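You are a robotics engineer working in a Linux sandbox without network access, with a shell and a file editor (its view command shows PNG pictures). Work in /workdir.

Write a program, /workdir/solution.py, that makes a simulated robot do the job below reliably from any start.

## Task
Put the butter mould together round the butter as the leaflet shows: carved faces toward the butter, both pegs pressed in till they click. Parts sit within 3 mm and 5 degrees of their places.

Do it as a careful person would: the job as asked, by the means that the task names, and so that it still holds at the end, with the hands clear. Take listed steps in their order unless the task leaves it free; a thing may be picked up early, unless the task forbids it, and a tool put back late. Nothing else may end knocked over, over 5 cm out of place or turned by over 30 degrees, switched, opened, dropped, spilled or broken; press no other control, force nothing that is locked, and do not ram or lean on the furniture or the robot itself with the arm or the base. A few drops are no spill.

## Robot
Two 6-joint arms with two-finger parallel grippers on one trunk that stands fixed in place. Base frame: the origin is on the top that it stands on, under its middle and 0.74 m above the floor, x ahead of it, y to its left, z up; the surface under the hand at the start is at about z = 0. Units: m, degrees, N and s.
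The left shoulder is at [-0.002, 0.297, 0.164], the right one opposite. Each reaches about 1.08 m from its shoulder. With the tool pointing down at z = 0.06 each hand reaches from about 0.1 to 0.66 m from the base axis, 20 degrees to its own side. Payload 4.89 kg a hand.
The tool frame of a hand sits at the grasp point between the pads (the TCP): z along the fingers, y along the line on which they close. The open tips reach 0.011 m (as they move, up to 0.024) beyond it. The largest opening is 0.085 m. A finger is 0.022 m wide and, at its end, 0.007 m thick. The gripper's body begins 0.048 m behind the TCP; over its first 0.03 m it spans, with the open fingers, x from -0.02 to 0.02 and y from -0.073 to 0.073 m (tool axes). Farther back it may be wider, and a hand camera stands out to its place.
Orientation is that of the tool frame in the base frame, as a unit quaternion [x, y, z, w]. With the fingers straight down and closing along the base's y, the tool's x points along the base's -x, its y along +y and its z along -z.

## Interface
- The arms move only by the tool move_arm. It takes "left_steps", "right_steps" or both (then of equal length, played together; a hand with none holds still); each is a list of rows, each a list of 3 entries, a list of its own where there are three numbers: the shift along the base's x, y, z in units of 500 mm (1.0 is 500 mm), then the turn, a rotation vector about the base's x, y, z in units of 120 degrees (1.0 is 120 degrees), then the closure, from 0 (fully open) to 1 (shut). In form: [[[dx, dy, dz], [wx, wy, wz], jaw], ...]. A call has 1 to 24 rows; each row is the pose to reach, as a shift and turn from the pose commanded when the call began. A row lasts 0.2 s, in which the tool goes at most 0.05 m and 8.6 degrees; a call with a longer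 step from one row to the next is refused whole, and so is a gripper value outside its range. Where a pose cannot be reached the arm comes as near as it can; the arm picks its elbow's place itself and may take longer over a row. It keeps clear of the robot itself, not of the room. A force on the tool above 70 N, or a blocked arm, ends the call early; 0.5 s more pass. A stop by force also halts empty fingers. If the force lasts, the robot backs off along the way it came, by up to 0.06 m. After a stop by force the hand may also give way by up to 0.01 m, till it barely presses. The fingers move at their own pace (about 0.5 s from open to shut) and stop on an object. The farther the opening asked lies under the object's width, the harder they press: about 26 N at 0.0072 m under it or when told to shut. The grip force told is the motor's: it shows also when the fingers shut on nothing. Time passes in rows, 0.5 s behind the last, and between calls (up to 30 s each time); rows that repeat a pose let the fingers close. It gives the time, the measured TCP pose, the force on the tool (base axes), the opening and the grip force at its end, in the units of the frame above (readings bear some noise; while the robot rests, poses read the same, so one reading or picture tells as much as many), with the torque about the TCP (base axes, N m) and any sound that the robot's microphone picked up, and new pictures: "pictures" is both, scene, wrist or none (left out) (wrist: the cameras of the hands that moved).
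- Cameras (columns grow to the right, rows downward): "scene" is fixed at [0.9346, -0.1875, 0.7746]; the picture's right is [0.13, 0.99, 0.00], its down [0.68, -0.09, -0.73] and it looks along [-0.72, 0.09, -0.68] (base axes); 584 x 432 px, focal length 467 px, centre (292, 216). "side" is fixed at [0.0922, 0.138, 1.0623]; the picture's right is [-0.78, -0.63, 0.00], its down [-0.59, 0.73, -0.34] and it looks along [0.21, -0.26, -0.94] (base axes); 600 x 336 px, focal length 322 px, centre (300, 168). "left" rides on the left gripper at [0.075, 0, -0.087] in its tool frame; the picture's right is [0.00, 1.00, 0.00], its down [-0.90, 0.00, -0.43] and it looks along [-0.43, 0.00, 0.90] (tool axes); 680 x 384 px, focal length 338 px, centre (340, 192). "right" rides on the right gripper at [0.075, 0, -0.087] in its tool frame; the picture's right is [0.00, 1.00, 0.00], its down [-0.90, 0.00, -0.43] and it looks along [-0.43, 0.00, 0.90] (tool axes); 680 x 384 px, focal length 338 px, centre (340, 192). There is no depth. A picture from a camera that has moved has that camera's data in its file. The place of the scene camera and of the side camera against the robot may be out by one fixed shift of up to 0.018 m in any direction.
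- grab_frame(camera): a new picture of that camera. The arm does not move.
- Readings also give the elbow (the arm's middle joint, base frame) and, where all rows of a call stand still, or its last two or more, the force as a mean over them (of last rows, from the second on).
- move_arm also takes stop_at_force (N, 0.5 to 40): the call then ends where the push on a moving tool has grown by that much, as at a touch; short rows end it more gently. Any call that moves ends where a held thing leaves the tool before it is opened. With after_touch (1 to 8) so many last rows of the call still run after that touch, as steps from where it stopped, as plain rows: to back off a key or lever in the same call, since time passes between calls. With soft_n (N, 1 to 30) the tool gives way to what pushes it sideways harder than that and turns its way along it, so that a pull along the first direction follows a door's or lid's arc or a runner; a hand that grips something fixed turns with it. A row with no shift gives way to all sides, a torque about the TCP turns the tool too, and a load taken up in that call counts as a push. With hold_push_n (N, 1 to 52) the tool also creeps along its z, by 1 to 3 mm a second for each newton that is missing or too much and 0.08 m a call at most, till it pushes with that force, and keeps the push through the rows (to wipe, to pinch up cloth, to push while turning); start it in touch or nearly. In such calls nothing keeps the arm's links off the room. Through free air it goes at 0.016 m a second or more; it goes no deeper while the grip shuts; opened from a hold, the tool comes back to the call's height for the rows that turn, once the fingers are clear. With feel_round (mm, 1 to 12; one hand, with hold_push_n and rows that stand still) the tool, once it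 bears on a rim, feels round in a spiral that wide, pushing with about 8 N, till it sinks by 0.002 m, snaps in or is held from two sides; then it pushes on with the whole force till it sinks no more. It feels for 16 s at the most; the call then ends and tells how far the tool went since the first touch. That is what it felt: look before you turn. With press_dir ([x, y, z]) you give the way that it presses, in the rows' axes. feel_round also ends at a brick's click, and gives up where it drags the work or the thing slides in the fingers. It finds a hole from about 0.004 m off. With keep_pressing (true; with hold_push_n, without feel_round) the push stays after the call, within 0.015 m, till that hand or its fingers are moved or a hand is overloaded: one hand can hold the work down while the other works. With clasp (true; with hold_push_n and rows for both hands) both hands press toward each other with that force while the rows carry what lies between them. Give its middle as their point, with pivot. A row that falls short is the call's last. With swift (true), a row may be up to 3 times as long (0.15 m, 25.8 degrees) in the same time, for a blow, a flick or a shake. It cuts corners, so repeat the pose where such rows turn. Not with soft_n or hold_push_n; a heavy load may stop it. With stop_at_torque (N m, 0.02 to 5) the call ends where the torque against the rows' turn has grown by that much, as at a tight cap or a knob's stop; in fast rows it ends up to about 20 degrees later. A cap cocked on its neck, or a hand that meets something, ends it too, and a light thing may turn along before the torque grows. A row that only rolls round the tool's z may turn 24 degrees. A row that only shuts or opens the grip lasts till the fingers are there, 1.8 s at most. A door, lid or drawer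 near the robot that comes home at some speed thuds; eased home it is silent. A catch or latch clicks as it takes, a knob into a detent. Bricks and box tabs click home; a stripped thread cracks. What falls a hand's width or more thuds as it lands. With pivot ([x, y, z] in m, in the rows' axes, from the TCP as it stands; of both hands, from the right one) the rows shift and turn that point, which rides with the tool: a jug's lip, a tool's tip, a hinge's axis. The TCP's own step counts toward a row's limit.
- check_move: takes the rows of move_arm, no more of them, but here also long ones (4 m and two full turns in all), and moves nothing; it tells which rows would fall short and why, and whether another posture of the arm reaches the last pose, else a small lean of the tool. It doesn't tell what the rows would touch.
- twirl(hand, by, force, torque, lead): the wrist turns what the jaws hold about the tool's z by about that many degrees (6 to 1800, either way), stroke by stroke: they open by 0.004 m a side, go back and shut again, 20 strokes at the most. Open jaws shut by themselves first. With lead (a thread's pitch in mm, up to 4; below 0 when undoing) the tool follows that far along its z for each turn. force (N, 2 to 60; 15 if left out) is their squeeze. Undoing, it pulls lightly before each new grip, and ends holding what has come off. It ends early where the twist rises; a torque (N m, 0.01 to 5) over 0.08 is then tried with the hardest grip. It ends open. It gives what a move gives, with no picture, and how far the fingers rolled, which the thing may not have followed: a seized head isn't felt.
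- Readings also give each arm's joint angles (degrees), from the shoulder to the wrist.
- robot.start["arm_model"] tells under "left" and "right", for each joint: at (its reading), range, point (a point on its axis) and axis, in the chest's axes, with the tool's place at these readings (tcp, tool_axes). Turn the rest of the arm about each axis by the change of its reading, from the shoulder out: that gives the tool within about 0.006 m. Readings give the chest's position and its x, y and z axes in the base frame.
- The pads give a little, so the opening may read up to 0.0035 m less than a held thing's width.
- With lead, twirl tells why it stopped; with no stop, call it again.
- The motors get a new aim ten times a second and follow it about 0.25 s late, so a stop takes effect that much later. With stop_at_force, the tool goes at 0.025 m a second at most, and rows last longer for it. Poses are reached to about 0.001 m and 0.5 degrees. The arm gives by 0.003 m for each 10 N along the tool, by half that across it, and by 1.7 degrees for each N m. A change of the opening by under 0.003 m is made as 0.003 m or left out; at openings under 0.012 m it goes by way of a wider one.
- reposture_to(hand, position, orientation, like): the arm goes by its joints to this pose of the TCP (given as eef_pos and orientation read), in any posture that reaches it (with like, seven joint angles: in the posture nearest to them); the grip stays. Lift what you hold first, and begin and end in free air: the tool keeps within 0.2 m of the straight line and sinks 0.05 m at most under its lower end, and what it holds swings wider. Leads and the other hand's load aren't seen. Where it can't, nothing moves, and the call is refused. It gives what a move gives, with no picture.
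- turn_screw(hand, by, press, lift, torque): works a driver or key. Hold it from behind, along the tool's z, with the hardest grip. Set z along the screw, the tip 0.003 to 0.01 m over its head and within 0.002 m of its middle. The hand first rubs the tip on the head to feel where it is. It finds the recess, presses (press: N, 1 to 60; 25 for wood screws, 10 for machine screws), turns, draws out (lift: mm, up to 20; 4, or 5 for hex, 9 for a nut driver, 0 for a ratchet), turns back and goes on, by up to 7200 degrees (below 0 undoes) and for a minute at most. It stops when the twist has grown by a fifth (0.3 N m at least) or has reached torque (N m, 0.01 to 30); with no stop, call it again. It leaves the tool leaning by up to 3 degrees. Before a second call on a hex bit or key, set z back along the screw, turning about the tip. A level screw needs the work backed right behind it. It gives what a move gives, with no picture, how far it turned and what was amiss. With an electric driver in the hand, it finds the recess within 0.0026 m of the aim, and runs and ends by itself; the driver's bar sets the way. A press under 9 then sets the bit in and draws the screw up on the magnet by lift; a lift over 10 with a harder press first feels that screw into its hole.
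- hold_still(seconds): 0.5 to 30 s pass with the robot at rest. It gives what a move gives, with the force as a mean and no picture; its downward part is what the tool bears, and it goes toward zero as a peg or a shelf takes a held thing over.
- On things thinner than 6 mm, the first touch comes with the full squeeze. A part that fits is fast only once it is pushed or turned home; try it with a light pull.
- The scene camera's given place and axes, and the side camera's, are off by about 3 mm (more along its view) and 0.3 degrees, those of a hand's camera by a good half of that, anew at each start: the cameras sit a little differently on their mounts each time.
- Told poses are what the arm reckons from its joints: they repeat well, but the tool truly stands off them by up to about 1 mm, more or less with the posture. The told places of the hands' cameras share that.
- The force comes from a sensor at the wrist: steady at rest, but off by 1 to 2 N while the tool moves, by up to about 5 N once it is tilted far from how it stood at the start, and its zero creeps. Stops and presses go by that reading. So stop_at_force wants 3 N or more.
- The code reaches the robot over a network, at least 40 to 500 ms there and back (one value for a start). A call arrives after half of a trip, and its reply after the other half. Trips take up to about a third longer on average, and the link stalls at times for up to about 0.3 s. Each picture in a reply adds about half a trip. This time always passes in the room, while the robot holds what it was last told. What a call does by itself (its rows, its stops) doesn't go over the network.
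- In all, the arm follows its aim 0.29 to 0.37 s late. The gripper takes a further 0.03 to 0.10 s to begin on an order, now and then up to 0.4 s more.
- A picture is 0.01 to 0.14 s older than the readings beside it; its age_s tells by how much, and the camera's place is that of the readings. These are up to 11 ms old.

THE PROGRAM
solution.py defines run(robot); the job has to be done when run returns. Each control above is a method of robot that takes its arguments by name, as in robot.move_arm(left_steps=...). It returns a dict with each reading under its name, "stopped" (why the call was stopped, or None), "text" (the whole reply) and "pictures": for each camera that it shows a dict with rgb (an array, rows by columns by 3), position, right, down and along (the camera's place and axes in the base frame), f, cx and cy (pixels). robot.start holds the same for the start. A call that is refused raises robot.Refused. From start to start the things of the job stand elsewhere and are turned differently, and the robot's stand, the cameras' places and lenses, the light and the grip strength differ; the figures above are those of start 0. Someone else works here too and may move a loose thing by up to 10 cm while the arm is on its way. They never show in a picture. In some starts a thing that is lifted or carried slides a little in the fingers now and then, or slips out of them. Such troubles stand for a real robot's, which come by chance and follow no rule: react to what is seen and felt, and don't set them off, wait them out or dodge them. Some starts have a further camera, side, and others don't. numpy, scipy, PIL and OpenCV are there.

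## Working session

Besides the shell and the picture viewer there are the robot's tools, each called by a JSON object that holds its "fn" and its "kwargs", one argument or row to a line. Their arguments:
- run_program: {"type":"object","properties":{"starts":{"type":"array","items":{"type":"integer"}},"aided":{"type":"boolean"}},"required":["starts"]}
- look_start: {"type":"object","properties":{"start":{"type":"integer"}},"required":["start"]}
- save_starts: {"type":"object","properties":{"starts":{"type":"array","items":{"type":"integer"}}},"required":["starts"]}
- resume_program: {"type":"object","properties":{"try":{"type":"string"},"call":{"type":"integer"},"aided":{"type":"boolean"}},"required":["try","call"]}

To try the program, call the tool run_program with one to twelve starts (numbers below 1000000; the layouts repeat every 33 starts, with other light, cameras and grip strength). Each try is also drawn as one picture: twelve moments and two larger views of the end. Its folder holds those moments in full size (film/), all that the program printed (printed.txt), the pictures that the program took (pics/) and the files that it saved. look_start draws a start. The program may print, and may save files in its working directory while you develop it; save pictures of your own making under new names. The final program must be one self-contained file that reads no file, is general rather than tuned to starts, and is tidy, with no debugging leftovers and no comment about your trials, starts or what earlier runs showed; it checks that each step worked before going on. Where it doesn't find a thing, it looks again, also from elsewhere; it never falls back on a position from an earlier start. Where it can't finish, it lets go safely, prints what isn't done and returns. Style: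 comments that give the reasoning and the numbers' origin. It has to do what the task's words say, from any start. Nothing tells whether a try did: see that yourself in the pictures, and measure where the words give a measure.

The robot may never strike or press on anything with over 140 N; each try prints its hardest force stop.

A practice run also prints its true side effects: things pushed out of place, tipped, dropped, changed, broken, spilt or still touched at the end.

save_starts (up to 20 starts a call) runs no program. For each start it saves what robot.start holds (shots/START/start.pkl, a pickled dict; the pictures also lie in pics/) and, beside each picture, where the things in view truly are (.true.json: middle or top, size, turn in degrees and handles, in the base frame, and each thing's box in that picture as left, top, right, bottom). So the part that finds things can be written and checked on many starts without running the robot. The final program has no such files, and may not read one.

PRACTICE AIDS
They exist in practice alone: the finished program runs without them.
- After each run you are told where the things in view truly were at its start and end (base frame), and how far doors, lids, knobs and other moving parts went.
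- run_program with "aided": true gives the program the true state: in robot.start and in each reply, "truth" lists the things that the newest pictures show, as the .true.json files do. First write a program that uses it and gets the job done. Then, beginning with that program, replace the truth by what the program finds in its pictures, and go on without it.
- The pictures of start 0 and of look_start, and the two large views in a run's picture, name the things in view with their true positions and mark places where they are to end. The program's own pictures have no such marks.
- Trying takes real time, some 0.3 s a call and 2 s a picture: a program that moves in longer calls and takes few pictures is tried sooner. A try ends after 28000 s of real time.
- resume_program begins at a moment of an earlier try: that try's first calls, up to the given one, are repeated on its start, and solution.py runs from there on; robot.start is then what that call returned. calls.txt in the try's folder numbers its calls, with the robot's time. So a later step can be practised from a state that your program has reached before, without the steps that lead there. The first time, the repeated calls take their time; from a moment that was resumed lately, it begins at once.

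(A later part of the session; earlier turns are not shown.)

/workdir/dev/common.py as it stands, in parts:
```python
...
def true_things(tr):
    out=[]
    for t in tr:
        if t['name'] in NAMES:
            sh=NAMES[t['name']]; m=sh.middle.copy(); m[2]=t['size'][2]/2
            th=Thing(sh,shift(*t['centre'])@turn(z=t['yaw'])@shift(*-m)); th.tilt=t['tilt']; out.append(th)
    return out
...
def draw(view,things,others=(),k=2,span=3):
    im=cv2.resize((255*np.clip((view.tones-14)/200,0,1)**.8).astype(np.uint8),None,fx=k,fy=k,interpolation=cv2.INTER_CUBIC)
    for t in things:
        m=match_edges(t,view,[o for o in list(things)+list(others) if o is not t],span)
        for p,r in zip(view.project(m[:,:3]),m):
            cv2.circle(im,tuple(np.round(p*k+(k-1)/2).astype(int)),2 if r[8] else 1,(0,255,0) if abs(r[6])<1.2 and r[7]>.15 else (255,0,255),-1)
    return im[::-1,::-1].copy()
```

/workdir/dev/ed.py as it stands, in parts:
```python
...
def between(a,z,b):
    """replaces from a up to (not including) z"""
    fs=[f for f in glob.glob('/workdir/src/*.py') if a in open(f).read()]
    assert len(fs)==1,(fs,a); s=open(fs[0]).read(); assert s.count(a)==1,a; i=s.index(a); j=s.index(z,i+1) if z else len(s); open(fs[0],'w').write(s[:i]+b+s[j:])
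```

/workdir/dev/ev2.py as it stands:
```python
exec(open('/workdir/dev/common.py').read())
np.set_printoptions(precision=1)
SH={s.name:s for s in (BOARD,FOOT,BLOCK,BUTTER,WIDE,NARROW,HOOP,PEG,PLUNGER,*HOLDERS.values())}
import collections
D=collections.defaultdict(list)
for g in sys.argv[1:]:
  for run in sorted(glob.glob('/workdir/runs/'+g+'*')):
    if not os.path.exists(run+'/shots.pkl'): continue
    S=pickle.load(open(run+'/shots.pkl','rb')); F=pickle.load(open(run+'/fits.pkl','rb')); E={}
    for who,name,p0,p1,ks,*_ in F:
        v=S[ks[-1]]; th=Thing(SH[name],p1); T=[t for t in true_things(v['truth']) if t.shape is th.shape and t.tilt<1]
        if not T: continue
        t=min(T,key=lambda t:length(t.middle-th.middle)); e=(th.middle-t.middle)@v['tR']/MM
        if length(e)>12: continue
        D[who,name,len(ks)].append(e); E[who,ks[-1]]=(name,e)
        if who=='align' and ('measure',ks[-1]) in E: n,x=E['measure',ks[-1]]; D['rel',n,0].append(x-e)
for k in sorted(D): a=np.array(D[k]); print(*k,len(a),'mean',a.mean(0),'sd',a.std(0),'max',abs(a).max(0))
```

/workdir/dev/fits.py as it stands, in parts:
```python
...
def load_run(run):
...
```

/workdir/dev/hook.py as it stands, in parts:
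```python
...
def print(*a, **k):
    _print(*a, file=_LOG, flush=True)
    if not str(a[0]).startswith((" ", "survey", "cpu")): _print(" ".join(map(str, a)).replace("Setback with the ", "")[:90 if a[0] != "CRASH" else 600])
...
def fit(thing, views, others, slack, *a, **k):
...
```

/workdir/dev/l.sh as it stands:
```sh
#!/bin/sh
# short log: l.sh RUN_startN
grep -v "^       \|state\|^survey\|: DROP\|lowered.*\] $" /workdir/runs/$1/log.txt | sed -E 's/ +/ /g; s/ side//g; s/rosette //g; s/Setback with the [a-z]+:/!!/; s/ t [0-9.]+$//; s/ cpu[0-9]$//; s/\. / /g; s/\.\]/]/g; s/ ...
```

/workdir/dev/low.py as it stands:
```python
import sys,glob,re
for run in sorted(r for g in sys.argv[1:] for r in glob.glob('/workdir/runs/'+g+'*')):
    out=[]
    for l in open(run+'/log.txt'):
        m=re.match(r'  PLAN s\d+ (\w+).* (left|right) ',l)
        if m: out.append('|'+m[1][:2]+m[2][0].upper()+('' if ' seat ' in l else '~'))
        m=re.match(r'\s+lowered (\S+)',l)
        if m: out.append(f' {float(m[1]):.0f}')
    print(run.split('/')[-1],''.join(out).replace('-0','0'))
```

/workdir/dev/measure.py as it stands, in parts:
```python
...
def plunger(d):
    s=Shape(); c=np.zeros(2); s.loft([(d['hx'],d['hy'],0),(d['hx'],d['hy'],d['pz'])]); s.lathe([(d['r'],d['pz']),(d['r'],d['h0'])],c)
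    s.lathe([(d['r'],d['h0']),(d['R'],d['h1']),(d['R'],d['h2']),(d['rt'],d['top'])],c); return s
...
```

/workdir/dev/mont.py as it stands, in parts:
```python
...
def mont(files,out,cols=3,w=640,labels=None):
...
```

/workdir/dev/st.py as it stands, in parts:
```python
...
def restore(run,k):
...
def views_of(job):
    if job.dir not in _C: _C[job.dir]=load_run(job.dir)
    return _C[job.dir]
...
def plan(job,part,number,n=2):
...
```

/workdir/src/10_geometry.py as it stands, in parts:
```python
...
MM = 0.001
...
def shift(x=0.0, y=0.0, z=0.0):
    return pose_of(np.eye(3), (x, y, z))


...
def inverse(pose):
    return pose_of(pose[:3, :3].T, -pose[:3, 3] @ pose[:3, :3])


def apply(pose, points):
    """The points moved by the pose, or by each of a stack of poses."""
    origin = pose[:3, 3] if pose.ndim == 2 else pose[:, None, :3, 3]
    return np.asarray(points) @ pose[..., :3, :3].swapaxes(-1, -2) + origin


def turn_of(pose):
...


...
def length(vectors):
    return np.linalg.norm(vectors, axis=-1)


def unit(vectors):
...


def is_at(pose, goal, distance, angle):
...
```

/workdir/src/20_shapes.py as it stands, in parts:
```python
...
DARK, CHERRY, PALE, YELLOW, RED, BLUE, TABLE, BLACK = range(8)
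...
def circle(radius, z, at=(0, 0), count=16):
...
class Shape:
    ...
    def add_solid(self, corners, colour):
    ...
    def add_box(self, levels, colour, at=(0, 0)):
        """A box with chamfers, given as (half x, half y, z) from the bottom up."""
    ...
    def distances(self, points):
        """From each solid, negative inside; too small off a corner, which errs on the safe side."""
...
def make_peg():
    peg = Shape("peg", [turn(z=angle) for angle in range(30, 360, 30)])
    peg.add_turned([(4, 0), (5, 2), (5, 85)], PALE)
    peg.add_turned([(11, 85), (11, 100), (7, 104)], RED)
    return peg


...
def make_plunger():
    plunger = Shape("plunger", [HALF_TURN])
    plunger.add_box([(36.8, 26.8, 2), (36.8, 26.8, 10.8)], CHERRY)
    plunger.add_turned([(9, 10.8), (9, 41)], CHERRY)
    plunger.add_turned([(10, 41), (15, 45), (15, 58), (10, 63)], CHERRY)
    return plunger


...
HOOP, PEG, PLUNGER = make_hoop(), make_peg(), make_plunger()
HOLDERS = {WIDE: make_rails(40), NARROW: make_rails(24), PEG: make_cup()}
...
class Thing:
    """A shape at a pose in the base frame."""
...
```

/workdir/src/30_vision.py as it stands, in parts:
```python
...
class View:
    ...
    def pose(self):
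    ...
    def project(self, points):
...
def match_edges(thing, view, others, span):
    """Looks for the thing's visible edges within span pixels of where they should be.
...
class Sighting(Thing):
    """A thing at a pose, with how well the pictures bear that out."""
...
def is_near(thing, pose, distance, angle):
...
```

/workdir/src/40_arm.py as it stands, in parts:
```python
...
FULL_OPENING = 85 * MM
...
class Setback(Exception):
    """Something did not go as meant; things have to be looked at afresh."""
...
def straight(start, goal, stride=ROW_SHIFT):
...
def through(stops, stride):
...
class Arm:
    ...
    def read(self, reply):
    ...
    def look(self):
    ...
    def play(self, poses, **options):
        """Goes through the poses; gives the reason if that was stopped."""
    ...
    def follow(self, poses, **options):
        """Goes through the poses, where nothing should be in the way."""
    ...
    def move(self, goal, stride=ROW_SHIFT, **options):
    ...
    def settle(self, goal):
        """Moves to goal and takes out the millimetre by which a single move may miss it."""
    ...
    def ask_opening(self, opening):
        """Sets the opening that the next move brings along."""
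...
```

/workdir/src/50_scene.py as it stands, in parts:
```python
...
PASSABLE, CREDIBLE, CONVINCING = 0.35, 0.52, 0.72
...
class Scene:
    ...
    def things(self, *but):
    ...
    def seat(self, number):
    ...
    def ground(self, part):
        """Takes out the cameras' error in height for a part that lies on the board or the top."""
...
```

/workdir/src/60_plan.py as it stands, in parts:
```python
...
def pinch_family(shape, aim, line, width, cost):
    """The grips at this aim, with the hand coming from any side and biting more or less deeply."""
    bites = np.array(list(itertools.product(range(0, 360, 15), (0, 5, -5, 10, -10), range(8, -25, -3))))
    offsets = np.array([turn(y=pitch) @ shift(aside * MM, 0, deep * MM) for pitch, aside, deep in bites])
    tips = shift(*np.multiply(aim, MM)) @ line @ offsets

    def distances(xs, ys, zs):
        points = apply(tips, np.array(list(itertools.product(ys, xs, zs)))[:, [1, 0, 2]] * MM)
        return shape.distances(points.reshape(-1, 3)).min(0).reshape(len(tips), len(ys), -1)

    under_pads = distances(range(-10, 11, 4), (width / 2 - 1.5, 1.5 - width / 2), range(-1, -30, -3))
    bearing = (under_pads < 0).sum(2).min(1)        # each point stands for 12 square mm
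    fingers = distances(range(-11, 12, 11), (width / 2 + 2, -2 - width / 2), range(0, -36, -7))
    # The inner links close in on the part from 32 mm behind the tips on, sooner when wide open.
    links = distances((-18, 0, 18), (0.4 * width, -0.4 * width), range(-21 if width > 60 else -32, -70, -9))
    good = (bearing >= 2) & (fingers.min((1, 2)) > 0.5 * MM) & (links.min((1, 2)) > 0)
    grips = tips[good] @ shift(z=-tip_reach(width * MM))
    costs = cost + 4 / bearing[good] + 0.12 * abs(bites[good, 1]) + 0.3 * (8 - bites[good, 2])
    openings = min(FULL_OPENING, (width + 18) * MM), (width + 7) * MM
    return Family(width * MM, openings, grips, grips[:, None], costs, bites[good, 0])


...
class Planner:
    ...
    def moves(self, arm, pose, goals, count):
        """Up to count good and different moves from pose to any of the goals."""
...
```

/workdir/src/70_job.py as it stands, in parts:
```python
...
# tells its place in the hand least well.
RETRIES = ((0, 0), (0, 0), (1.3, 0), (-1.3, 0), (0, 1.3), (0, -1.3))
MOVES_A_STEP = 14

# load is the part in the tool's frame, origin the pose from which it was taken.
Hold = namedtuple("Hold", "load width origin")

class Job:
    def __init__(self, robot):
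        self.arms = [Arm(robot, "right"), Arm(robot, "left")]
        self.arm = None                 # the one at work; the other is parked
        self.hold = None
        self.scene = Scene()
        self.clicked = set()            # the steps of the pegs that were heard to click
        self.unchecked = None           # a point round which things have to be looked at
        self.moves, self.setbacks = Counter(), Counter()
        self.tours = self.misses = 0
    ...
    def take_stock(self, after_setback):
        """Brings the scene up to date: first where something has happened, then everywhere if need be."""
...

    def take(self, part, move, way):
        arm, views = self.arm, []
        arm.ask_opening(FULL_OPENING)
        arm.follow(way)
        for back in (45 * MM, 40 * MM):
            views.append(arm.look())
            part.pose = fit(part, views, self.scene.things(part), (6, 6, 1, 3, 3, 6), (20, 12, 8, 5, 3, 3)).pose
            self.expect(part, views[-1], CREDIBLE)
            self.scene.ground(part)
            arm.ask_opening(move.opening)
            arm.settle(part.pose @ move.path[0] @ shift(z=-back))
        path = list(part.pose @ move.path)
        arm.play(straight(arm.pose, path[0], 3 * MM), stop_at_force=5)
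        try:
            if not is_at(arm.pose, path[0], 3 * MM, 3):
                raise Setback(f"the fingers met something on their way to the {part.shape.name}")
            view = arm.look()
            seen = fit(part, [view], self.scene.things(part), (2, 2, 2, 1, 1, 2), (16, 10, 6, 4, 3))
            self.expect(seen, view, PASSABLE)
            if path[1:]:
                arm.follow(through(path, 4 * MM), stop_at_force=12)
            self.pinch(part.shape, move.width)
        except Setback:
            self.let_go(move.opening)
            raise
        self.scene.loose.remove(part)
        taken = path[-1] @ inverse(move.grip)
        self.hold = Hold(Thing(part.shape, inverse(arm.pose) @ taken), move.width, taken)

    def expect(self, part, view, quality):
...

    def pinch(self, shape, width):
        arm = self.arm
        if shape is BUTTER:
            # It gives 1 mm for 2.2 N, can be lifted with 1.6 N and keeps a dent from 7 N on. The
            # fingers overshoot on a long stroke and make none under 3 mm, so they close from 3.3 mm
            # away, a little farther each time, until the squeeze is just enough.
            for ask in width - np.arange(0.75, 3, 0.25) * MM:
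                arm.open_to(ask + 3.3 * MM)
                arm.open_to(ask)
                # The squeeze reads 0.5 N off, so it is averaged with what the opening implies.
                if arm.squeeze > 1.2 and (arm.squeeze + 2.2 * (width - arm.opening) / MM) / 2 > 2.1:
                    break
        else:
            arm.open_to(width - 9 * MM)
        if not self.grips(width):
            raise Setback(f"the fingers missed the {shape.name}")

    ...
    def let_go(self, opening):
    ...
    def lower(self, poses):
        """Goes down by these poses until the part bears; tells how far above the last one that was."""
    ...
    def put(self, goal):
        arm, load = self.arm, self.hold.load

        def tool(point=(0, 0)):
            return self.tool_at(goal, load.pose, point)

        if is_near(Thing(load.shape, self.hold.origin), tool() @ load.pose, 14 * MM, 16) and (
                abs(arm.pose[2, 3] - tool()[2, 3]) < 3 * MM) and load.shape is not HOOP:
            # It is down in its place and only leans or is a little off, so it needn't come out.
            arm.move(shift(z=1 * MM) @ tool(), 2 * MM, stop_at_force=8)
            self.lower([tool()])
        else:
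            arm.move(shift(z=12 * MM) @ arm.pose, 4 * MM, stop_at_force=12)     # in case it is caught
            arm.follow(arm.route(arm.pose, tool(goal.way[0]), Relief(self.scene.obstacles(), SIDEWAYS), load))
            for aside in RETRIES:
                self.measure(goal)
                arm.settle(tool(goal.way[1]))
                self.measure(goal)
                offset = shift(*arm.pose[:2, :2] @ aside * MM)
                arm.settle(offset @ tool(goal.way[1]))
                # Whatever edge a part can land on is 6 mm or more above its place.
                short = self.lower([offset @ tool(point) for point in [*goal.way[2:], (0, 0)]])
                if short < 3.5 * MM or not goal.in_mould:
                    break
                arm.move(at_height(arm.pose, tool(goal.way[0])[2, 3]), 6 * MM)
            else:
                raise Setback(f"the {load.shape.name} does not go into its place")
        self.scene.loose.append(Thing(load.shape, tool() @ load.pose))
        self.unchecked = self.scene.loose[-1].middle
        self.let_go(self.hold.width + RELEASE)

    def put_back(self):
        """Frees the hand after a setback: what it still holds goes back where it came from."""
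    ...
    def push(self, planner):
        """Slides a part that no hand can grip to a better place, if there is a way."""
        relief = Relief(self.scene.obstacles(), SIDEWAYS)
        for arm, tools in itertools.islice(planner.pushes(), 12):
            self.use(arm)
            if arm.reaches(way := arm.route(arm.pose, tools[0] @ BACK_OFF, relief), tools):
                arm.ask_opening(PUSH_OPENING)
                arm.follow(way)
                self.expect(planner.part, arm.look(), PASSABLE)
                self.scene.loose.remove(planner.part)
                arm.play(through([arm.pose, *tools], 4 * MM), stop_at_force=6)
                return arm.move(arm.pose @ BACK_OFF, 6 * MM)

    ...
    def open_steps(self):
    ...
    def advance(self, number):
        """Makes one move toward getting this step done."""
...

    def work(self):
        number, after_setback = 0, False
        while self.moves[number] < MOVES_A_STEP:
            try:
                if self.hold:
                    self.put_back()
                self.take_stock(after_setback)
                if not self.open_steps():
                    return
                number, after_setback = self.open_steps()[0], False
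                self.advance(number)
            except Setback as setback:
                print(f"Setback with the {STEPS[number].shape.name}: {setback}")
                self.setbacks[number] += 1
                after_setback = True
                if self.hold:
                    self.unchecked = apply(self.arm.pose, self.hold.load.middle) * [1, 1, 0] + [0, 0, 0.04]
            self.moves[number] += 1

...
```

```bash
cd /workdir; dev/l.sh 023_start23 120 | sed '/GIVE UP/q' | tail -36; echo; dev/l.sh 023_start26 120 | sed -n '/DROP narrow/,/GIVE UP/p' | head -14
```

```text
 DROP block 3 12 [244.6 -241 75.3]
 found block [238.2 -247.4 26.4] up [0 -0 10] yaw 81 q0.93
 DROP wide 11 14 [410.9 -99 156.6]
 found wide [456.9 -90.2 19 ] up [0 -9.9 1.2] yaw -91 q0.91
 PLAN s8 wide right cost 18.9 w10/36 tip [-28.8 -0 80 ] lean 52>0 SCOOP rest [352.2 -2.4] up [-1 0 0] cpu10
 !! the wide is not where it was seen
 found wide [457.1 -90.4 19.4] up [0 -9.9 1.2] yaw -91 q0.91
 PLAN s10 wide right cost 19.1 w10/36 tip [-28.8 -0 80 ] lean 52>0 SCOOP rest [352.2 -2.4] up [-1 0 0] cpu11
 !! the wide is not where it was seen
 found wide [457.3 -90.3 19.5] up [-0 -9.9 1.2] yaw -91 q0.88
 PUSH True [457.4 -104.4 82.2]
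 !! no hand could grip the wide as it lay
 found wide [458.2 -46.1 19.6] up [-0 -9.9 1.2] yaw -91 q0.86
 PLAN s13 wide right cost 19.2 w10/36 tip [-28.8 -0 80 ] lean 52>0 SCOOP rest [352.2 -2.4] up [-1 0 0] cpu11
 !! the wide is not where it was seen
 found wide [458 -46 19.5] up [0 -9.9 1.2] yaw -91 q0.90
 PLAN s15 wide right cost 19.6 w10/36 tip [-28.8 -0 80 ] lean 52>0 SCOOP rest [352.2 -2.4] up [-1 0 0] cpu11
 !! the wide is not where it was seen
 found wide [458.1 -45.9 19.4] up [-0 -9.9 1.2] yaw -91 q0.93
 PUSH True [457.5 -90 81.9]
 !! no hand could grip the wide as it lay
 found wide [458.4 -31.5 19.4] up [-0 -9.9 1.2] yaw -91 q0.86
 PLAN s18 wide left cost 20.7 w10/36 tip [-28.8 -0 80 ] lean 52>0 SCOOP rest [364.5 21.5] up [-1 0 0] cpu11
 PLAN s20 wide left cost 12.2 w10/28 tip [9.2 0 80.9] lean 45>45 seat
GIVE UP 2

 DROP narrow 17 17 [350 -89 233.2]
 REPLY right {'stopped': 'ng left the tool'} [374.1 -146 233.2] [1 -0.1 -0.2] 0.0
 !! stopped in row 13 (right hand): the held thing left the tool
 found narrow [416.4 -158.1 35.4] up [-8 -6 -0] yaw -9 q0.88
 PLAN s14 narrow left cost 18.5 w10/17 tip [-17.1 0 -2.7] lean 39>15 rest [270 -50] up [-1 0 0] cpu26
 !! the narrow is not where it was seen
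 found narrow [416.3 -158.2 35.8] up [-8 -6 -0.1] yaw -10 q0.88
 PLAN s16 narrow left cost 19.3 w10/17 tip [-17.1 0 -2.7] lean 39>15 rest [270 -50] up [-1 0 0] cpu29
 !! the narrow is not where it was seen
 found narrow [416.3 -158.1 35.2] up [-8 -6 0.1] yaw -9 q0.89
 PLAN s18 narrow left cost 17.5 w10/17 tip [-18.4 0 2.1] lean 40>15 rest [266.6 -46.6] up [-1 0 0] cpu29
 !! the narrow is not where it was seen
 found narrow [416.3 -158.4 35.3] up [-8 -6 0] yaw -9 q0.92
 PLAN s20 narrow left cost 18.6 w10/17 tip [-17.1 0 -2.7] lean 39>15 rest [270 -50] up [-1 0 0] cpu28
```

```bash
cd /workdir; grep -A4 "PLAN s8 wide\|PLAN s18 wide" runs/023_start23/log.txt | sed -E 's/ +/ /g' | cut -c1-100; grep -A4 "PLAN s14 narrow" runs/023_start26/log.txt | sed -E 's/ +/ /g'| cut -c1-100; grep -A7 "PLAN s41 peg\|PLAN s43 peg\|PLAN s36 peg" runs/023_start22/log.txt | sed -E 's/ +/ /g'| cut -c1-110; for s in 24 25 28; do dev/l.sh 023_start$s 110 | grep -B1 '!!' | grep -v "^--\|left the tool"; done; python dev/low.py 023
```

```text
 PLAN s8 wide side right cost 18.9 w10/36 tip [-28.8 -0. 80. ] lean 52>0 SCOOP rest [352.2 -2.4] up 
 take wide side v38-38 e0.82 c0.32 n98 moved [1.9 0.4 0.7] [-0.3 0.1 -0.2]
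 Setback with the wide side: the wide side is not where it was seen
 state 9 t 355.2 shot 39
 align foot v39-42 e0.74 c0.71 n928 moved [0.4 0.2 0.1] [ 0. -0. 0.]
--
 PLAN s18 wide side left cost 20.7 w10/36 tip [-28.8 -0. 80. ] lean 52>0 SCOOP rest [364.5 21.5] up 
 take wide side v68-68 e0.83 c0.68 n95 moved [-0. 0.5 0.2] [ 0.2 -0.4 -0.1]
 take wide side v68-69 e0.83 c0.62 n191 moved [-0.1 1. -0.4] [-0.4 0.4 0. ]
 take wide side v70-70 e0.81 c0.47 n87 moved [ 0.1 0.9 -0.4] [-0.1 0.3 -0. ]
 grip 1.0 -> 10.1 F31.4 [-0.3 1.8 -0.3]
 PLAN s14 narrow side left cost 18.5 w10/17 tip [-17.1 0. -2.7] lean 39>15 rest [270. -50.] up [-1. 
 take narrow side v61-61 e0.74 c0.99 n10 moved [ 0.1 -0.2 0.4] [-0.1 0.2 0.1]
 take narrow side v61-62 e0.81 c0.99 n17 moved [-0. 0.1 0.3] [-0.1 -0.4 -0.1]
 take narrow side v63-63 e0.36 c0.00 n2 moved [ 0.1 -0. 0.3] [0. 0. 0.]
 grip 17.0 -> 16.9 F0.1 [ 1.6 0.6 -1.1]
 PLAN s36 peg right cost 5.4 w22/40 tip [ 0. 0. 85.] lean 7>0 seat cpu2 t 1228.9
 take peg v139-139 e0.73 c0.49 n31 moved [ 0.2 -1.4 0.2] [-2.1 -0.4 -0.1]
 Setback with the peg: the peg is not where it was seen
 state 37 t 1242.5 shot 140
 align foot v140-143 e0.77 c0.83 n1814 moved [-0. -0. 0.2] [-0.1 -0. 0. ]
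 confirm hoop v140-143 e0.84 c0.78 n781 moved [-0. 0.3 0. ] [-0.1 -0. 0.1]
 search peg v140-143 e0.85 c0.78 n181 moved [ 0. -0. 0.] [0. 0. 0.]
 found peg [ 361.8 -213.6 77.1] up [-0. -0. 10.] yaw -52 q0.85 cpu4
--
 PLAN s41 peg right cost 16.6 w22/29 tip [ 0. 2.8 95.8] lean 41>45 seat cpu1 t 1349.1
 take peg v153-153 e0.81 c0.75 n79 moved [-0.7 -0.1 0.3] [-0.6 0.2 0. ]
 take peg v153-154 e0.81 c0.77 n159 moved [ 0. -0.1 -0.1] [-0.1 -0. -0. ]
 take peg v155-155 e0.74 c0.78 n78 moved [ 0.3 -0.9 -1.1] [-0.5 -0. -0. ]
 grip 13.0 -> 9.5 F1.0 [2.3 1.4 4.9]
 grip 29.0 -> 29.6 F0.0 [ 0.3 0.5 -0.3]
 Setback with the peg: the fingers missed the peg
 state 42 t 1383.7 shot 156
--
 PLAN s43 peg right cost 19.5 w22/40 tip [ 0. 0.9 93.5] lean 26>60 seat cpu2 t 1409.5
 take peg v160-160 e0.82 c0.82 n79 moved [-0.2 -0. -0.3] [-1.2 0.2 0. ]
 take peg v160-161 e0.83 c0.85 n158 moved [-0. -0.2 0.4] [-0.5 -0. -0. ]
 take peg v162-162 e0.63 c0.86 n94 moved [ 0.2 -1.3 -0.3] [ 0.1 -0.1 -0. ]
 REPLY right {'stopped': 'ng left the tool; the commanded pose is now the measured one'} [ 438.2 -247.6 52.7] 
 REPLY right {'stopped': 'ng left the tool; the commanded pose is now the measured one'} [ 437.6 -248.2 51.6] 
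 grip 13.0 -> 15.0 F5.2 [ 2.5 -0.1 3. ]
 grip 40.0 -> 40.5 F0.1 [0.4 0.4 0.4]
 PLAN s36 hoop right cost 2.9 w28/46 tip [80.1 0 2.3] lean 3>15 seat
 !! the mould is not where it was seen
 PLAN s32 peg right cost 25.1 w22/29 tip [0 5.9 84.8] lean 45>60 seat
 !! the peg has left the hand
023_start22 |roL 0|buL 0|wiL|wiL 9 0|wiL|wiL~ 0|wiR 10 0|naR|naR~ 0|naR~ 0|naR 0|naR|naR~|naR~ 0|naR~ 0|naL 0|hoR -1|peR|peR|peR|peR|peR|peR|peR|peL 14 -2
023_start23 |roL|roL 0|buL 0|wiL|wiR~|wiR~|wiR~|wiR~|wiL~ 0|wiL 0|wiL|wiR 0|naR|naR 0|naR|peR~ 0|naL|naR~|naR 68 68 0|plR|plL~ 0|plL 0
023_start24 |roL 0|buL 0|wiL|wiR 0|wiL|wiR 8 0|naR|naR~ 0|naR~ 0|naR 0|naR|naR~ 1|naR 0|hoR|hoR -1|peR|peR 41 -2|peR~ 2|hoR 1|hoL~ 0|wiR 0|wiR|naR 0|hoL -1|peR 0|peR|peR -1|plL|plR~ -1|plR~ 2|plR 0
023_start25 |roL 3|buL 1|wiL|wiL 9 9 0|wiL|wiR 9 9 0|naR|naR~ 0|naR 0|naR|hoR|hoL -1|peR|peR|peR -1|plL
023_start26 |roL 1|buL 1|wiL|wiL 0|wiL|wiL 9 0|naR|naL~|naL~|naL~|naL~|naL~|naL~|naL~|naL~|naL~|naL~|naL~|naL~|naL~|naL~|naL~|naL~|naL~|plL|plR~ 3|wiR 1|wiL 2|plL 0
023_start28 |roL|roL 0|buR 0|wiL|wiL~ 1|wiL 0|wiL|wiL 0|naR|naR~ 0|naL 0|naR|naR~ 0|naR 0|hoR -1|peR|peR|peR|peL~ -1|peR -1|plL
```

```bash
cd /workdir; sed -i "s/if who=='align' and ('measure',ks\[-1\]) in E: n,x=E\['measure',ks\[-1\]\]; D\['rel',n,0\].append(x-e)/if who=='measure' and ('align',ks[-1]) in E: D['rel',name,0].append(e-E['align',ks[-1]][1])/" dev/ev2.py; timeout 500 python dev/ev2.py 023 | grep "^rel"; timeout 500 python dev/ev2.py 022 | grep "^rel"; grep -h -B2 "is not where it was seen" runs/022*/log.txt runs/01[67]*/log.txt | grep take | sed -E 's/ +/ /g' | cut -c1-90
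```

```text
rel butter 0 3 mean [ 0.  -0.1 -0.4] sd [0.2 0.2 0.4] max [0.3 0.3 0.9]
rel hoop 0 8 mean [0.1 0.5 0.2] sd [0.5 0.4 0.3] max [0.8 1.  0.7]
rel narrow side 0 18 mean [ 0.3  0.1 -0.3] sd [1.2 0.4 1.2] max [3.7 1.  3.9]
rel peg 0 2 mean [-0.4 -0.2  0.8] sd [0.1 0.1 0. ] max [0.5 0.3 0.8]
rel plunger 0 3 mean [0.3 0.2 0.3] sd [0.3 0.4 0.5] max [0.7 0.6 1. ]
rel rosette block 0 6 mean [ 0.  -0.   0.5] sd [0.6 0.2 0.5] max [1.2 0.3 1.3]
rel wide side 0 35 mean [ 0.2  0.1 -0. ] sd [0.4 0.5 0.4] max [1.1 1.9 0.8]
rel butter 0 13 mean [0.6 0.1 0.4] sd [1.2 0.2 1.1] max [3.5 0.4 2.7]
rel hoop 0 17 mean [-0.3  0.   0.7] sd [0.5 0.4 0.9] max [1.9 0.7 2.6]
rel narrow side 0 32 mean [0.2 0.1 0.1] sd [0.7 0.4 0.9] max [1.7 1.  2.3]
rel peg 0 16 mean [-0.5  0.2  0.8] sd [0.7 0.5 1. ] max [1.5 1.  2.5]
rel plunger 0 20 mean [0.2 0.1 0.7] sd [0.4 0.5 0.9] max [1.1 0.9 2.9]
rel rosette block 0 16 mean [-0.7 -0.2  1. ] sd [1.1 0.5 1.1] max [3.5 1.1 3.1]
rel wide side 0 55 mean [0.2 0.2 0.2] sd [0.4 0.5 1. ] max [1.4 1.6 2.5]
 take plunger v79-79 e0.91 c0.99 n80 moved [-0.5 -0.4 -0.3] [-0.2 0. 0.2]
 take plunger v79-80 e0.49 c0.52 n158 moved [-0.1 0. -0.2] [-0.1 -0. 0. ]
 take rosette block v10-10 e0.94 c0.97 n58 moved [ 0.8 -0.4 -0. ] [-0. -0.2 0.1]
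 take rosette block v10-11 e0.47 c0.48 n120 moved [ 0.1 0. -0.3] [-0. -0.3 -0. ]
 take butter v17-17 e0.93 c1.00 n63 moved [ 0.3 -2.4 0.5] [-0.6 1.1 0. ]
 take butter v17-18 e0.49 c0.58 n125 moved [-0.1 -0. -0.2] [-0.1 0.1 -0. ]
 take butter v17-17 e0.93 c1.00 n63 moved [ 0.3 -0.5 0.3] [-0.4 1. -0.2]
 take butter v17-18 e0.51 c0.50 n125 moved [-0.1 -0. -0. ] [-0.1 0.1 -0. ]
 take plunger v90-90 e0.89 c1.00 n77 moved [-1.7 0.6 0. ] [-0.5 0.1 0. ]
 take plunger v90-91 e0.46 c0.50 n156 moved [-0. 0. 0.] [-0. 0. -0.]
```

```bash
cd /workdir; grep -B4 -A8 "mould is not where" runs/023_start24/log.txt | grep -v grip | sed -E 's/ +/ /g' | cut -c1-100; dev/l.sh 023_start24 120 | sed -n '/DROP peg/,$p' | grep -v snap | head -24
```

```text
 take hoop v152-152 e0.83 c0.44 n73 moved [-0.1 -0.2 -0.1] [0.2 0.1 0.1]
 align foot v153-153 e0.32 c0.52 n78 moved [-2.7 -1.1 0. ] [-0. -0. -0.3]
 measure hoop v153-153 e0.93 c0.87 n104 moved [-1.1 -1. -6.8] [-0.1 -4.7 0.5]
 Setback with the hoop: the mould is not where it was seen
 lowered 0.6 [ 0. -0.8 -0.4] 
 state 37 t 1395.5 shot 154
 align foot v154-157 e0.52 c0.63 n1122 moved [-0. 0.2 -0.1] [ 0. -0. 0.]
 confirm hoop v154-157 e0.15 c0.26 n764 moved [ 2.4 -0. 0.3] [ 0.6 -1.7 0.3]
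 confirm wide side v154-157 e0.41 c0.54 n204 moved [-2.4 -0.6 -0.2] [-0.5 6.2 0.9]
 confirm wide side v154-157 e0.44 c0.61 n189 moved [1. 0.1 0.5] [-0.9 -6.4 0.7]
 confirm narrow side v154-157 e0.45 c0.70 n36 moved [-0.6 1.8 -0.3] [1.2 0. 0.4]
 DROP peg 7 12 [345.3 -264.7 190 ]
 found peg [405.7 -246.4 20.5] up [1.9 -9.8 0.7] yaw -57 q0.82
 PLAN s32 peg right cost 17.5 w22/40 tip [-0 -1.7 92 ] lean 26>60 seat
 lowered 41.2 [-2.3 -0.3 2.8] BLOCKED
 found foot [350.5 -134.7 26.4] up [-0 0 10] yaw 90 q0.24
 found no hoop
 found hoop [350.9 -140.7 109.7] up [3.1 0 -9.5] yaw 91 q0.73
 found hoop [350.9 -140.7 109.7] up [3.1 0 -9.5] yaw 91 q0.73 cpu10
 found no hoop
 found no hoop
 found hoop [350.9 -140.7 109.7] up [-3.1 -0 -9.5] yaw -89 q0.73
 found hoop [350.9 -140.7 109.7] up [-3.1 0 9.5] yaw -89 q0.73 cpu13
 found no hoop
 found no peg
 found peg [102.9 -145.2 173 ] up [3 8.5 -4.4] yaw -153 q0.08
 found peg [60.7 209.3 40.2] up [4.5 8.7 -2.1] yaw 179 q0.03
 found peg [89.8 219.2 77.2] up [-9.5 2.3 -1.9] yaw -125 q0.04
 found no peg
 found peg [361.2 -240 62.5] up [1.5 2.2 9.6] yaw -130 q0.82
 found peg [546.3 -58.8 65.6] up [-1.2 -0.4 9.9] yaw -68 q0.08
 found peg [523.3 176.1 64 ] up [0 -0 10] yaw 144 q0.03
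 PLAN s34 peg right cost 10.4 w22/40 tip [-0 -2.1 83.8] lean 30>41 rest [277.4 74.9] up [0 1 0.1]
 PLAN s36 hoop right cost 2.9 w28/46 tip [80.1 0 2.3] lean 3>15 seat
 !! the mould is not where it was seen
```

```bash
cd /workdir; grep -A18 "PLAN s32 peg" runs/023_start24/log.txt | sed -E 's/ +/ /g' | cut -c1-100; grep -A16 "PLAN s32 peg" runs/023_start28/log.txt | sed -E 's/ +/ /g' | cut -c1-110 | tail -12
```

```text
 PLAN s32 peg right cost 17.5 w22/40 tip [-0. -1.7 92. ] lean 26>60 seat cpu2 t 1084.7
 take peg v124-124 e0.84 c0.82 n79 moved [ 0.3 -0.1 -0.5] [-1.4 -0. -0. ]
 take peg v124-125 e0.84 c0.81 n158 moved [ 0.1 -0.4 0.3] [-0.5 -0.1 -0. ]
 take peg v126-126 e0.73 c0.82 n75 moved [ 0.1 -3.2 -2.2] [-0.6 0. 0. ]
 grip 13.0 -> 21.6 F27.1 [ 1.1 0. -0.3]
 align foot v127-127 e0.74 c0.82 n160 moved [ 0. 0.1 -0.1] [ 0. 0. -0.3]
 measure peg v127-127 e0.72 c0.84 n51 moved [ 0.2 -1.6 -2.4] [-1. 0.2 -0. ]
 align foot v128-128 e0.72 c0.80 n185 moved [-0. 0.2 -0.1] [0. 0. 0.3]
 measure peg v128-128 e0.74 c0.87 n69 moved [ 0. -0.6 -0.1] [ 1. 0.1 -0. ]
 lowered 41.2 [-2.3 -0.3 2.8] BLOCKED
 align foot v129-129 e0.37 c0.78 n170 moved [ 4.1 -3.4 -0.1] [0. 0. 2.1]
 measure peg v129-129 e0.48 c0.78 n48 moved [0.4 5.5 1.4] [ 6.5 -0.5 0.1]
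 align foot v130-130 e0.42 c0.77 n177 moved [ 0.8 -0.4 -0. ] [0. 0. 1.1]
 measure peg v130-130 e0.53 c0.76 n46 moved [ 0.4 8.2 -0.1] [ 9.4 -0.4 0. ]
 lowered -2.4 [-0.7 -1.7 3.3] 
 grip 28.0 -> 28.4 F0.0 [-0.8 0. 1.9]
 state 33 t 1163.3 shot 131
 align foot v131-132 e0.47 c0.72 n1028 moved [-4.5 3.5 -0.2] [-0. 0. -2.9]
 align foot v133-142 e0.41 c0.69 n3820 moved [-4.5 3.4 -0. ] [-0.1 0. -2.8]
 align foot v125-125 e0.82 c0.85 n262 moved [-0.2 -0. 0.1] [ 0. -0. -0.]
 measure peg v125-125 e0.87 c0.89 n50 moved [-0.6 -1. -0.9] [ 1.2 -0.7 -0.3]
 align foot v126-126 e0.79 c0.84 n277 moved [ 0.1 -0.1 0. ] [ 0. -0. 0.]
 measure peg v126-126 e0.87 c0.91 n53 moved [-0.2 -0.1 0.1] [-0.1 -0.1 -0.4]
 Setback with the peg: the peg has left the hand
 grip 28.0 -> 28.4 F0.1 [ 0.4 -2.8 -2. ]
 state 33 t 1385.6 shot 127
 align foot v127-130 e0.76 c0.81 n1732 moved [-0.4 0. 0.2] [-0. 0. 0.2]
 confirm hoop v127-130 e0.85 c0.79 n706 moved [-0. -0.2 -0. ] [-0.1 0.1 0. ]
 search peg v127-130 e0.90 c0.86 n179 moved [-0. -0. 0.] [0. 0. 0.]
 found peg [ 351.1 -212. 77.4] up [-0. 0. 10.] yaw 70 q0.90 cpu4
 REPLY right {'heard': 'snap'} [ 352.4 -211.5 151.9] [-2.9 -0.7 23.7] 0.0 t 1445.1
```

```bash
cd /workdir; cat > /tmp/t.py <<'EOF'
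exec(open('/workdir/dev/st.py').read())
import collections
np.set_printoptions(precision=2); D=collections.defaultdict(list)
for run in sorted(glob.glob('/workdir/runs/022*')):
    V,F=load_run(run); M=pickle.load(open('/tmp/newmount_'+os.path.basename(run),'rb'))
    for f in F:
        if f[0]!='take' or f[1]!='peg': continue
        v=V[f[4][-1]]; v.camera.mount=M[v.side]; T=true_things(v.truth)
        t=min([t for t in T if t.shape is PEG],key=lambda t:length(t.pose[:3,3]-f[3][:3,3])); t.pose[2,3]=.012
        m=match_edges(t,v,[Thing(HOLDERS[PEG],t.pose)],5); loc=apply(inverse(t.pose),m[:,:3])/MM
        eye=unit((apply(inverse(t.pose),v.eye))[:2])
        for p,r in zip(loc,m):
            if r[7]<.2 or not r[8]: continue
            z=round(p[2],1); c=unit(p[:2])@eye
            key=(z if z in (85,100,104) else 'shank' if z<85 else 'head', 'near' if c>.6 else 'far' if c<-.6 else 'side')
            D[key].append(r[6]/length(r[3:6])/MM)
        v.__dict__.pop('belief',0); v.__dict__.pop('tones',0)
for k,a in D.items(): print(k,len(a),np.median(a).round(2),np.std(a).round(2))
job=restore('023_start24',32); V,F=views_of(job); ims=[]
for k in (126,128):
    f=[f for f in F if f[4]==[k] and f[1]=='peg'][0]; t=Thing(PEG,f[3]); c=(np.array([680,384])-V[k].project(apply(t.pose,(0,0,.07))))*3; c=c.astype(int)
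    ims.append(draw(V[k],[t],k=3)[max(0,c[1]-330):c[1]+330,c[0]-250:c[0]+250])
mont(ims,'/tmp/a.png',2,420)
EOF
timeout 500 python /tmp/t.py
```

```text
('shank', 'side') 375 -0.06 0.81
(np.float64(85.0), 'side') 254 -0.42 0.74
(np.float64(85.0), 'near') 354 -0.17 0.89
(np.float64(100.0), 'side') 459 -0.06 0.76
(np.float64(100.0), 'far') 354 0.22 0.66
('head', 'side') 574 -0.23 0.76
(np.float64(104.0), 'far') 60 0.5 0.52
```

View /tmp/a.png

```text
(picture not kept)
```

```bash
cd /workdir; cat > /tmp/e.py <<'EOF'
import sys; sys.path.insert(0,'/workdir/dev'); from ed import *
rep('''[(4, 0), (5, 2), (5, 85)]''','''[(4, 0), (5, 2), (5, 84)]''')
rep('''[(11, 85), (11, 100), (7, 104)]''','''[(9, 84), (10.9, 86), (10.9, 100), (7, 104)]''')
rep('''    plunger.add_box([(36.8, 26.8, 2),''','''    plunger.add_solid(np.vstack([circle(18, 0), circle(18, 2)]), CHERRY)       # its carving
    plunger.add_box([(36.8, 26.8, 2),''')
# expect
between('''    def take(self, part, move, way):''','''    def pinch(self''','''    def take(self, part, move, way):
        """Closes in on the part with a look at each stop, as someone may move it meanwhile."""
        arm, views, others = self.arm, [], self.scene.things(part)
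        arm.ask_opening(FULL_OPENING)
        arm.follow(way)
        for back in (45 * MM, 40 * MM):
            views.append(arm.look())
            part.pose = track(part, views, others)
            self.scene.ground(part)
            arm.ask_opening(move.opening)
            arm.settle(part.pose @ move.path[0] @ shift(z=-back))
        path = list(part.pose @ move.path)
        arm.play(straight(arm.pose, path[0], 3 * MM), stop_at_force=5)
        try:
            if not is_at(arm.pose, path[0], 3 * MM, 3):
                raise Setback(f"the fingers met something on their way to the {part.shape.name}")
            if not is_near(part, track(part, [arm.look()], others), 8 * MM, 10):
                raise Setback(f"the {part.shape.name} has moved between the fingers")
            if path[1:]:
                arm.follow(through(path, 4 * MM), stop_at_force=12)
            self.pinch(part.shape, move.width)
        except Setback:
            self.let_go(move.opening)
            raise
        self.scene.loose.remove(part)
        taken = path[-1] @ inverse(move.grip)
        self.hold = Hold(Thing(part.shape, inverse(arm.pose) @ taken), move.width, taken)

''')
rep('''                self.expect(planner.part, arm.look(), PASSABLE)
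                self.scene.loose.remove(planner.part)
''','''                self.scene.loose.remove(planner.part)
                track(planner.part, [arm.look()], self.scene.things())
''')
rep('''class Job:
''','''def track(part, views, others):
    """The part's pose by these views; a setback if the last one should show it and does not."""
    if Sighting(part.shape, part.pose, views[-1:], others).seen < 15:
        return part.pose
    pose = fit(part, views, others, (6, 6, 1, 3, 3, 6), (20, 12, 8, 5, 3, 3)).pose
    last = Sighting(part.shape, pose, views[-1:], others)
    # In the hand's shadow as little as 0.3 of its colour is right; where it is gone, none is.
    if last.edge_share < (CREDIBLE if last.colour_share < 0.6 else PASSABLE) or last.colour_share < 0.15:
        raise Setback(f"the {part.shape.name} is not where it was seen")
    return pose


class Job:
''')
# round grips
rep('''    good = (bearing >= 2) & (fingers.min((1, 2)) > 0.5 * MM) & (links.min((1, 2)) > 0)
''','''    good = (bearing >= 2) & (fingers.min((1, 2)) > 0.5 * MM) & (links.min((1, 2)) > 0)
    if shape is PEG or (shape, width) in ((HOOP, 28), (PLUNGER, 30)):
        # What is round pops out unless a good length of its crest lies well within the pads.
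        good &= (distances(range(-9, 10, 3), [width / 2 - 0.45], range(-3, -30, -3)) < 0).sum((1, 2)) >= 2
''')
rep('''(0, 1.3), (0, -1.3))''','''(0, 1.3), (0, -1.3), (2.6, 0), (-2.6, 0))''')
between('''        if is_near(Thing(load.shape, self.hold.origin), tool() @ load.pose''','''        else:
            arm.move(shift(z=12''','''        above = max(0, arm.pose[2, 3] - tool()[2, 3]) / MM
        if above < WITHIN.get(load.shape, 3) and is_near(
                Thing(load.shape, self.hold.origin), tool((0, above)) @ load.pose, 14 * MM, 16):
            # It is in its place and only leans or is a little off, so it needn't come out.
            arm.move(tool((0, above + 1)), 2 * MM, stop_at_force=8)
            self.lower([tool()])
''')
rep('''                # Whatever edge a part can land on is 6 mm or more above its place.
''','')
rep('''if short < 3.5 * MM or not goal.in_mould:''','''if short < WITHIN.get(load.shape, 3.5) * MM or not goal.in_mould:''')
rep('''WITHIN.get(load.shape, 3) and''','''WITHIN.get(load.shape, 3.5) and''')
rep('''MOVES_A_STEP = 14
''','''# A part is in its place when less than 3.5 mm above it, since any edge that it can land on is 6 mm
# up or more. A peg is once it is through the hoop: pulled out again, it would drag the hoop along.
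WITHIN = {PEG: 65}
MOVES_A_STEP = 14
''')
between('''    def work(self):''','''            except Setback as setback:''','''    def work(self):
        number, after_setback = 0, False
        while self.moves[number] <= MOVES_A_STEP:
            try:
                if self.hold:
                    self.put_back()
                self.take_stock(after_setback)
                if not self.open_steps():
                    return
                number, after_setback = self.open_steps()[0], False
                if self.moves[number] < MOVES_A_STEP:
                    self.advance(number)
''')
EOF
python /tmp/e.py; sed -n '/    def put(self/,/def put_back/p' src/70_job.py
cat > /tmp/t.py <<'EOF'
exec(open('/workdir/dev/st.py').read())
for run,k,step,sh in (('023_start22',41,8,PEG),('023_start22',43,8,PEG),('023_start22',48,8,PEG),('023_start24',32,7,PEG),('023_start28',32,7,PEG),('021_start2',35,8,PEG),('021_start2',44,9,PLUNGER),('021_start2',24,6,HOOP),('022_start16',12,6,HOOP),('022_start16',14,7,PEG),('022_start16',22,9,PLUNGER)):
    job=restore(run,k); sc=job.scene; ps=[p for p in sc.loose if p.shape is sh]; p=min(ps,key=lambda p:length(p.middle-sc.seat(step)[:3,3])); print(run,k); plan(job,p,step,1)
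job=restore('023_start24',32); V,F=views_of(job)
for k in (126,127,128):
    f=[f for f in F if f[4]==[k] and f[1]=='peg'][0]; r=fit(Thing(PEG,f[2]),[V[k]],[],(2,2,2,1,1,2),(16,10,6,4,3)); d=inverse(f[2])@r.pose; print(r.edge_share,d[:3,3]/MM,turn_of(d))
EOF
timeout 550 python /tmp/t.py
```

```text
    def put(self, goal):
        arm, load = self.arm, self.hold.load

        def tool(point=(0, 0)):
            return self.tool_at(goal, load.pose, point)

        above = max(0, arm.pose[2, 3] - tool()[2, 3]) / MM
        if above < WITHIN.get(load.shape, 3.5) and is_near(
                Thing(load.shape, self.hold.origin), tool((0, above)) @ load.pose, 14 * MM, 16):
            # It is in its place and only leans or is a little off, so it needn't come out.
            arm.move(tool((0, above + 1)), 2 * MM, stop_at_force=8)
            self.lower([tool()])
        else:
            arm.move(shift(z=12 * MM) @ arm.pose, 4 * MM, stop_at_force=12)     # in case it is caught
            arm.follow(arm.route(arm.pose, tool(goal.way[0]), Relief(self.scene.obstacles(), SIDEWAYS), load))
            for aside in RETRIES:
                self.measure(goal)
                arm.settle(tool(goal.way[1]))
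                self.measure(goal)
                offset = shift(*arm.pose[:2, :2] @ aside * MM)
                arm.settle(offset @ tool(goal.way[1]))
                short = self.lower([offset @ tool(point) for point in [*goal.way[2:], (0, 0)]])
                if short < WITHIN.get(load.shape, 3.5) * MM or not goal.in_mould:
                    break
                arm.move(at_height(arm.pose, tool(goal.way[0])[2, 3]), 6 * MM)
            else:
                raise Setback(f"the {load.shape.name} does not go into its place")
        self.scene.loose.append(Thing(load.shape, tool() @ load.pose))
        self.unchecked = self.scene.loose[-1].middle
        self.let_go(self.hold.width + RELEASE)

    def put_back(self):
023_start22 41
  stage 1 (52) right cost 8.9 w10/17 tip [-0. -5. 25.] lean 4>4 [0.  1.  0.1]  29s
023_start22 43
  stage 1 (52) right cost 8.8 w10/17 tip [-0.  -4.8 63.7] lean 11>11 [0.  1.  0.1]  29s
023_start22 48
  none 30s
  slides 0 30s
023_start24 32
  stage 0 (12) right cost 14.2 w22/40 tip [-0.  -1.4 91.6] lean 41>45 [0. 0. 1.]  1s
023_start28 32
  stage 1 (44) right cost 6.3 w22/29 tip [-0. -5. 88.] lean 15>4 [0.  1.  0.1]  20s
021_start2 35
  stage 1 (52) right cost 9.9 w10/17 tip [-0. -2. 25.] lean 25>4 [0.  1.  0.1]  23s
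021_start2 44
  stage 0 (2) right cost 20.3 w30/48 tip [-6.9  0.  44. ] lean 55>60 [0. 0. 1.]  2s
021_start2 24
  stage 0 (4) left cost 6.3 w28/46 tip [-74.    0.    3.1] lean 33>30 [0. 0. 1.]  3s
022_start16 12
  stage 0 (4) left cost 3.3 w28/46 tip [-78.   0.   2.] lean 9>0 [0. 0. 1.]  3s
022_start16 14
  stage 0 (12) right cost 4.2 w22/40 tip [ 0.  0. 85.] lean 0>0 [0. 0. 1.]  1sTraceback (most recent call last):
  File "/tmp/t.py", line 3, in <module>
    job=restore(run,k); sc=job.scene; ps=[p for p in sc.loose if p.shape is sh]; p=min(ps,key=lambda p:length(p.middle-sc.seat(step)[:3,3])); print(run,k); plan(job,p,step,1)
  File "<string>", line 9, in restore
IndexError: list index out of range
```

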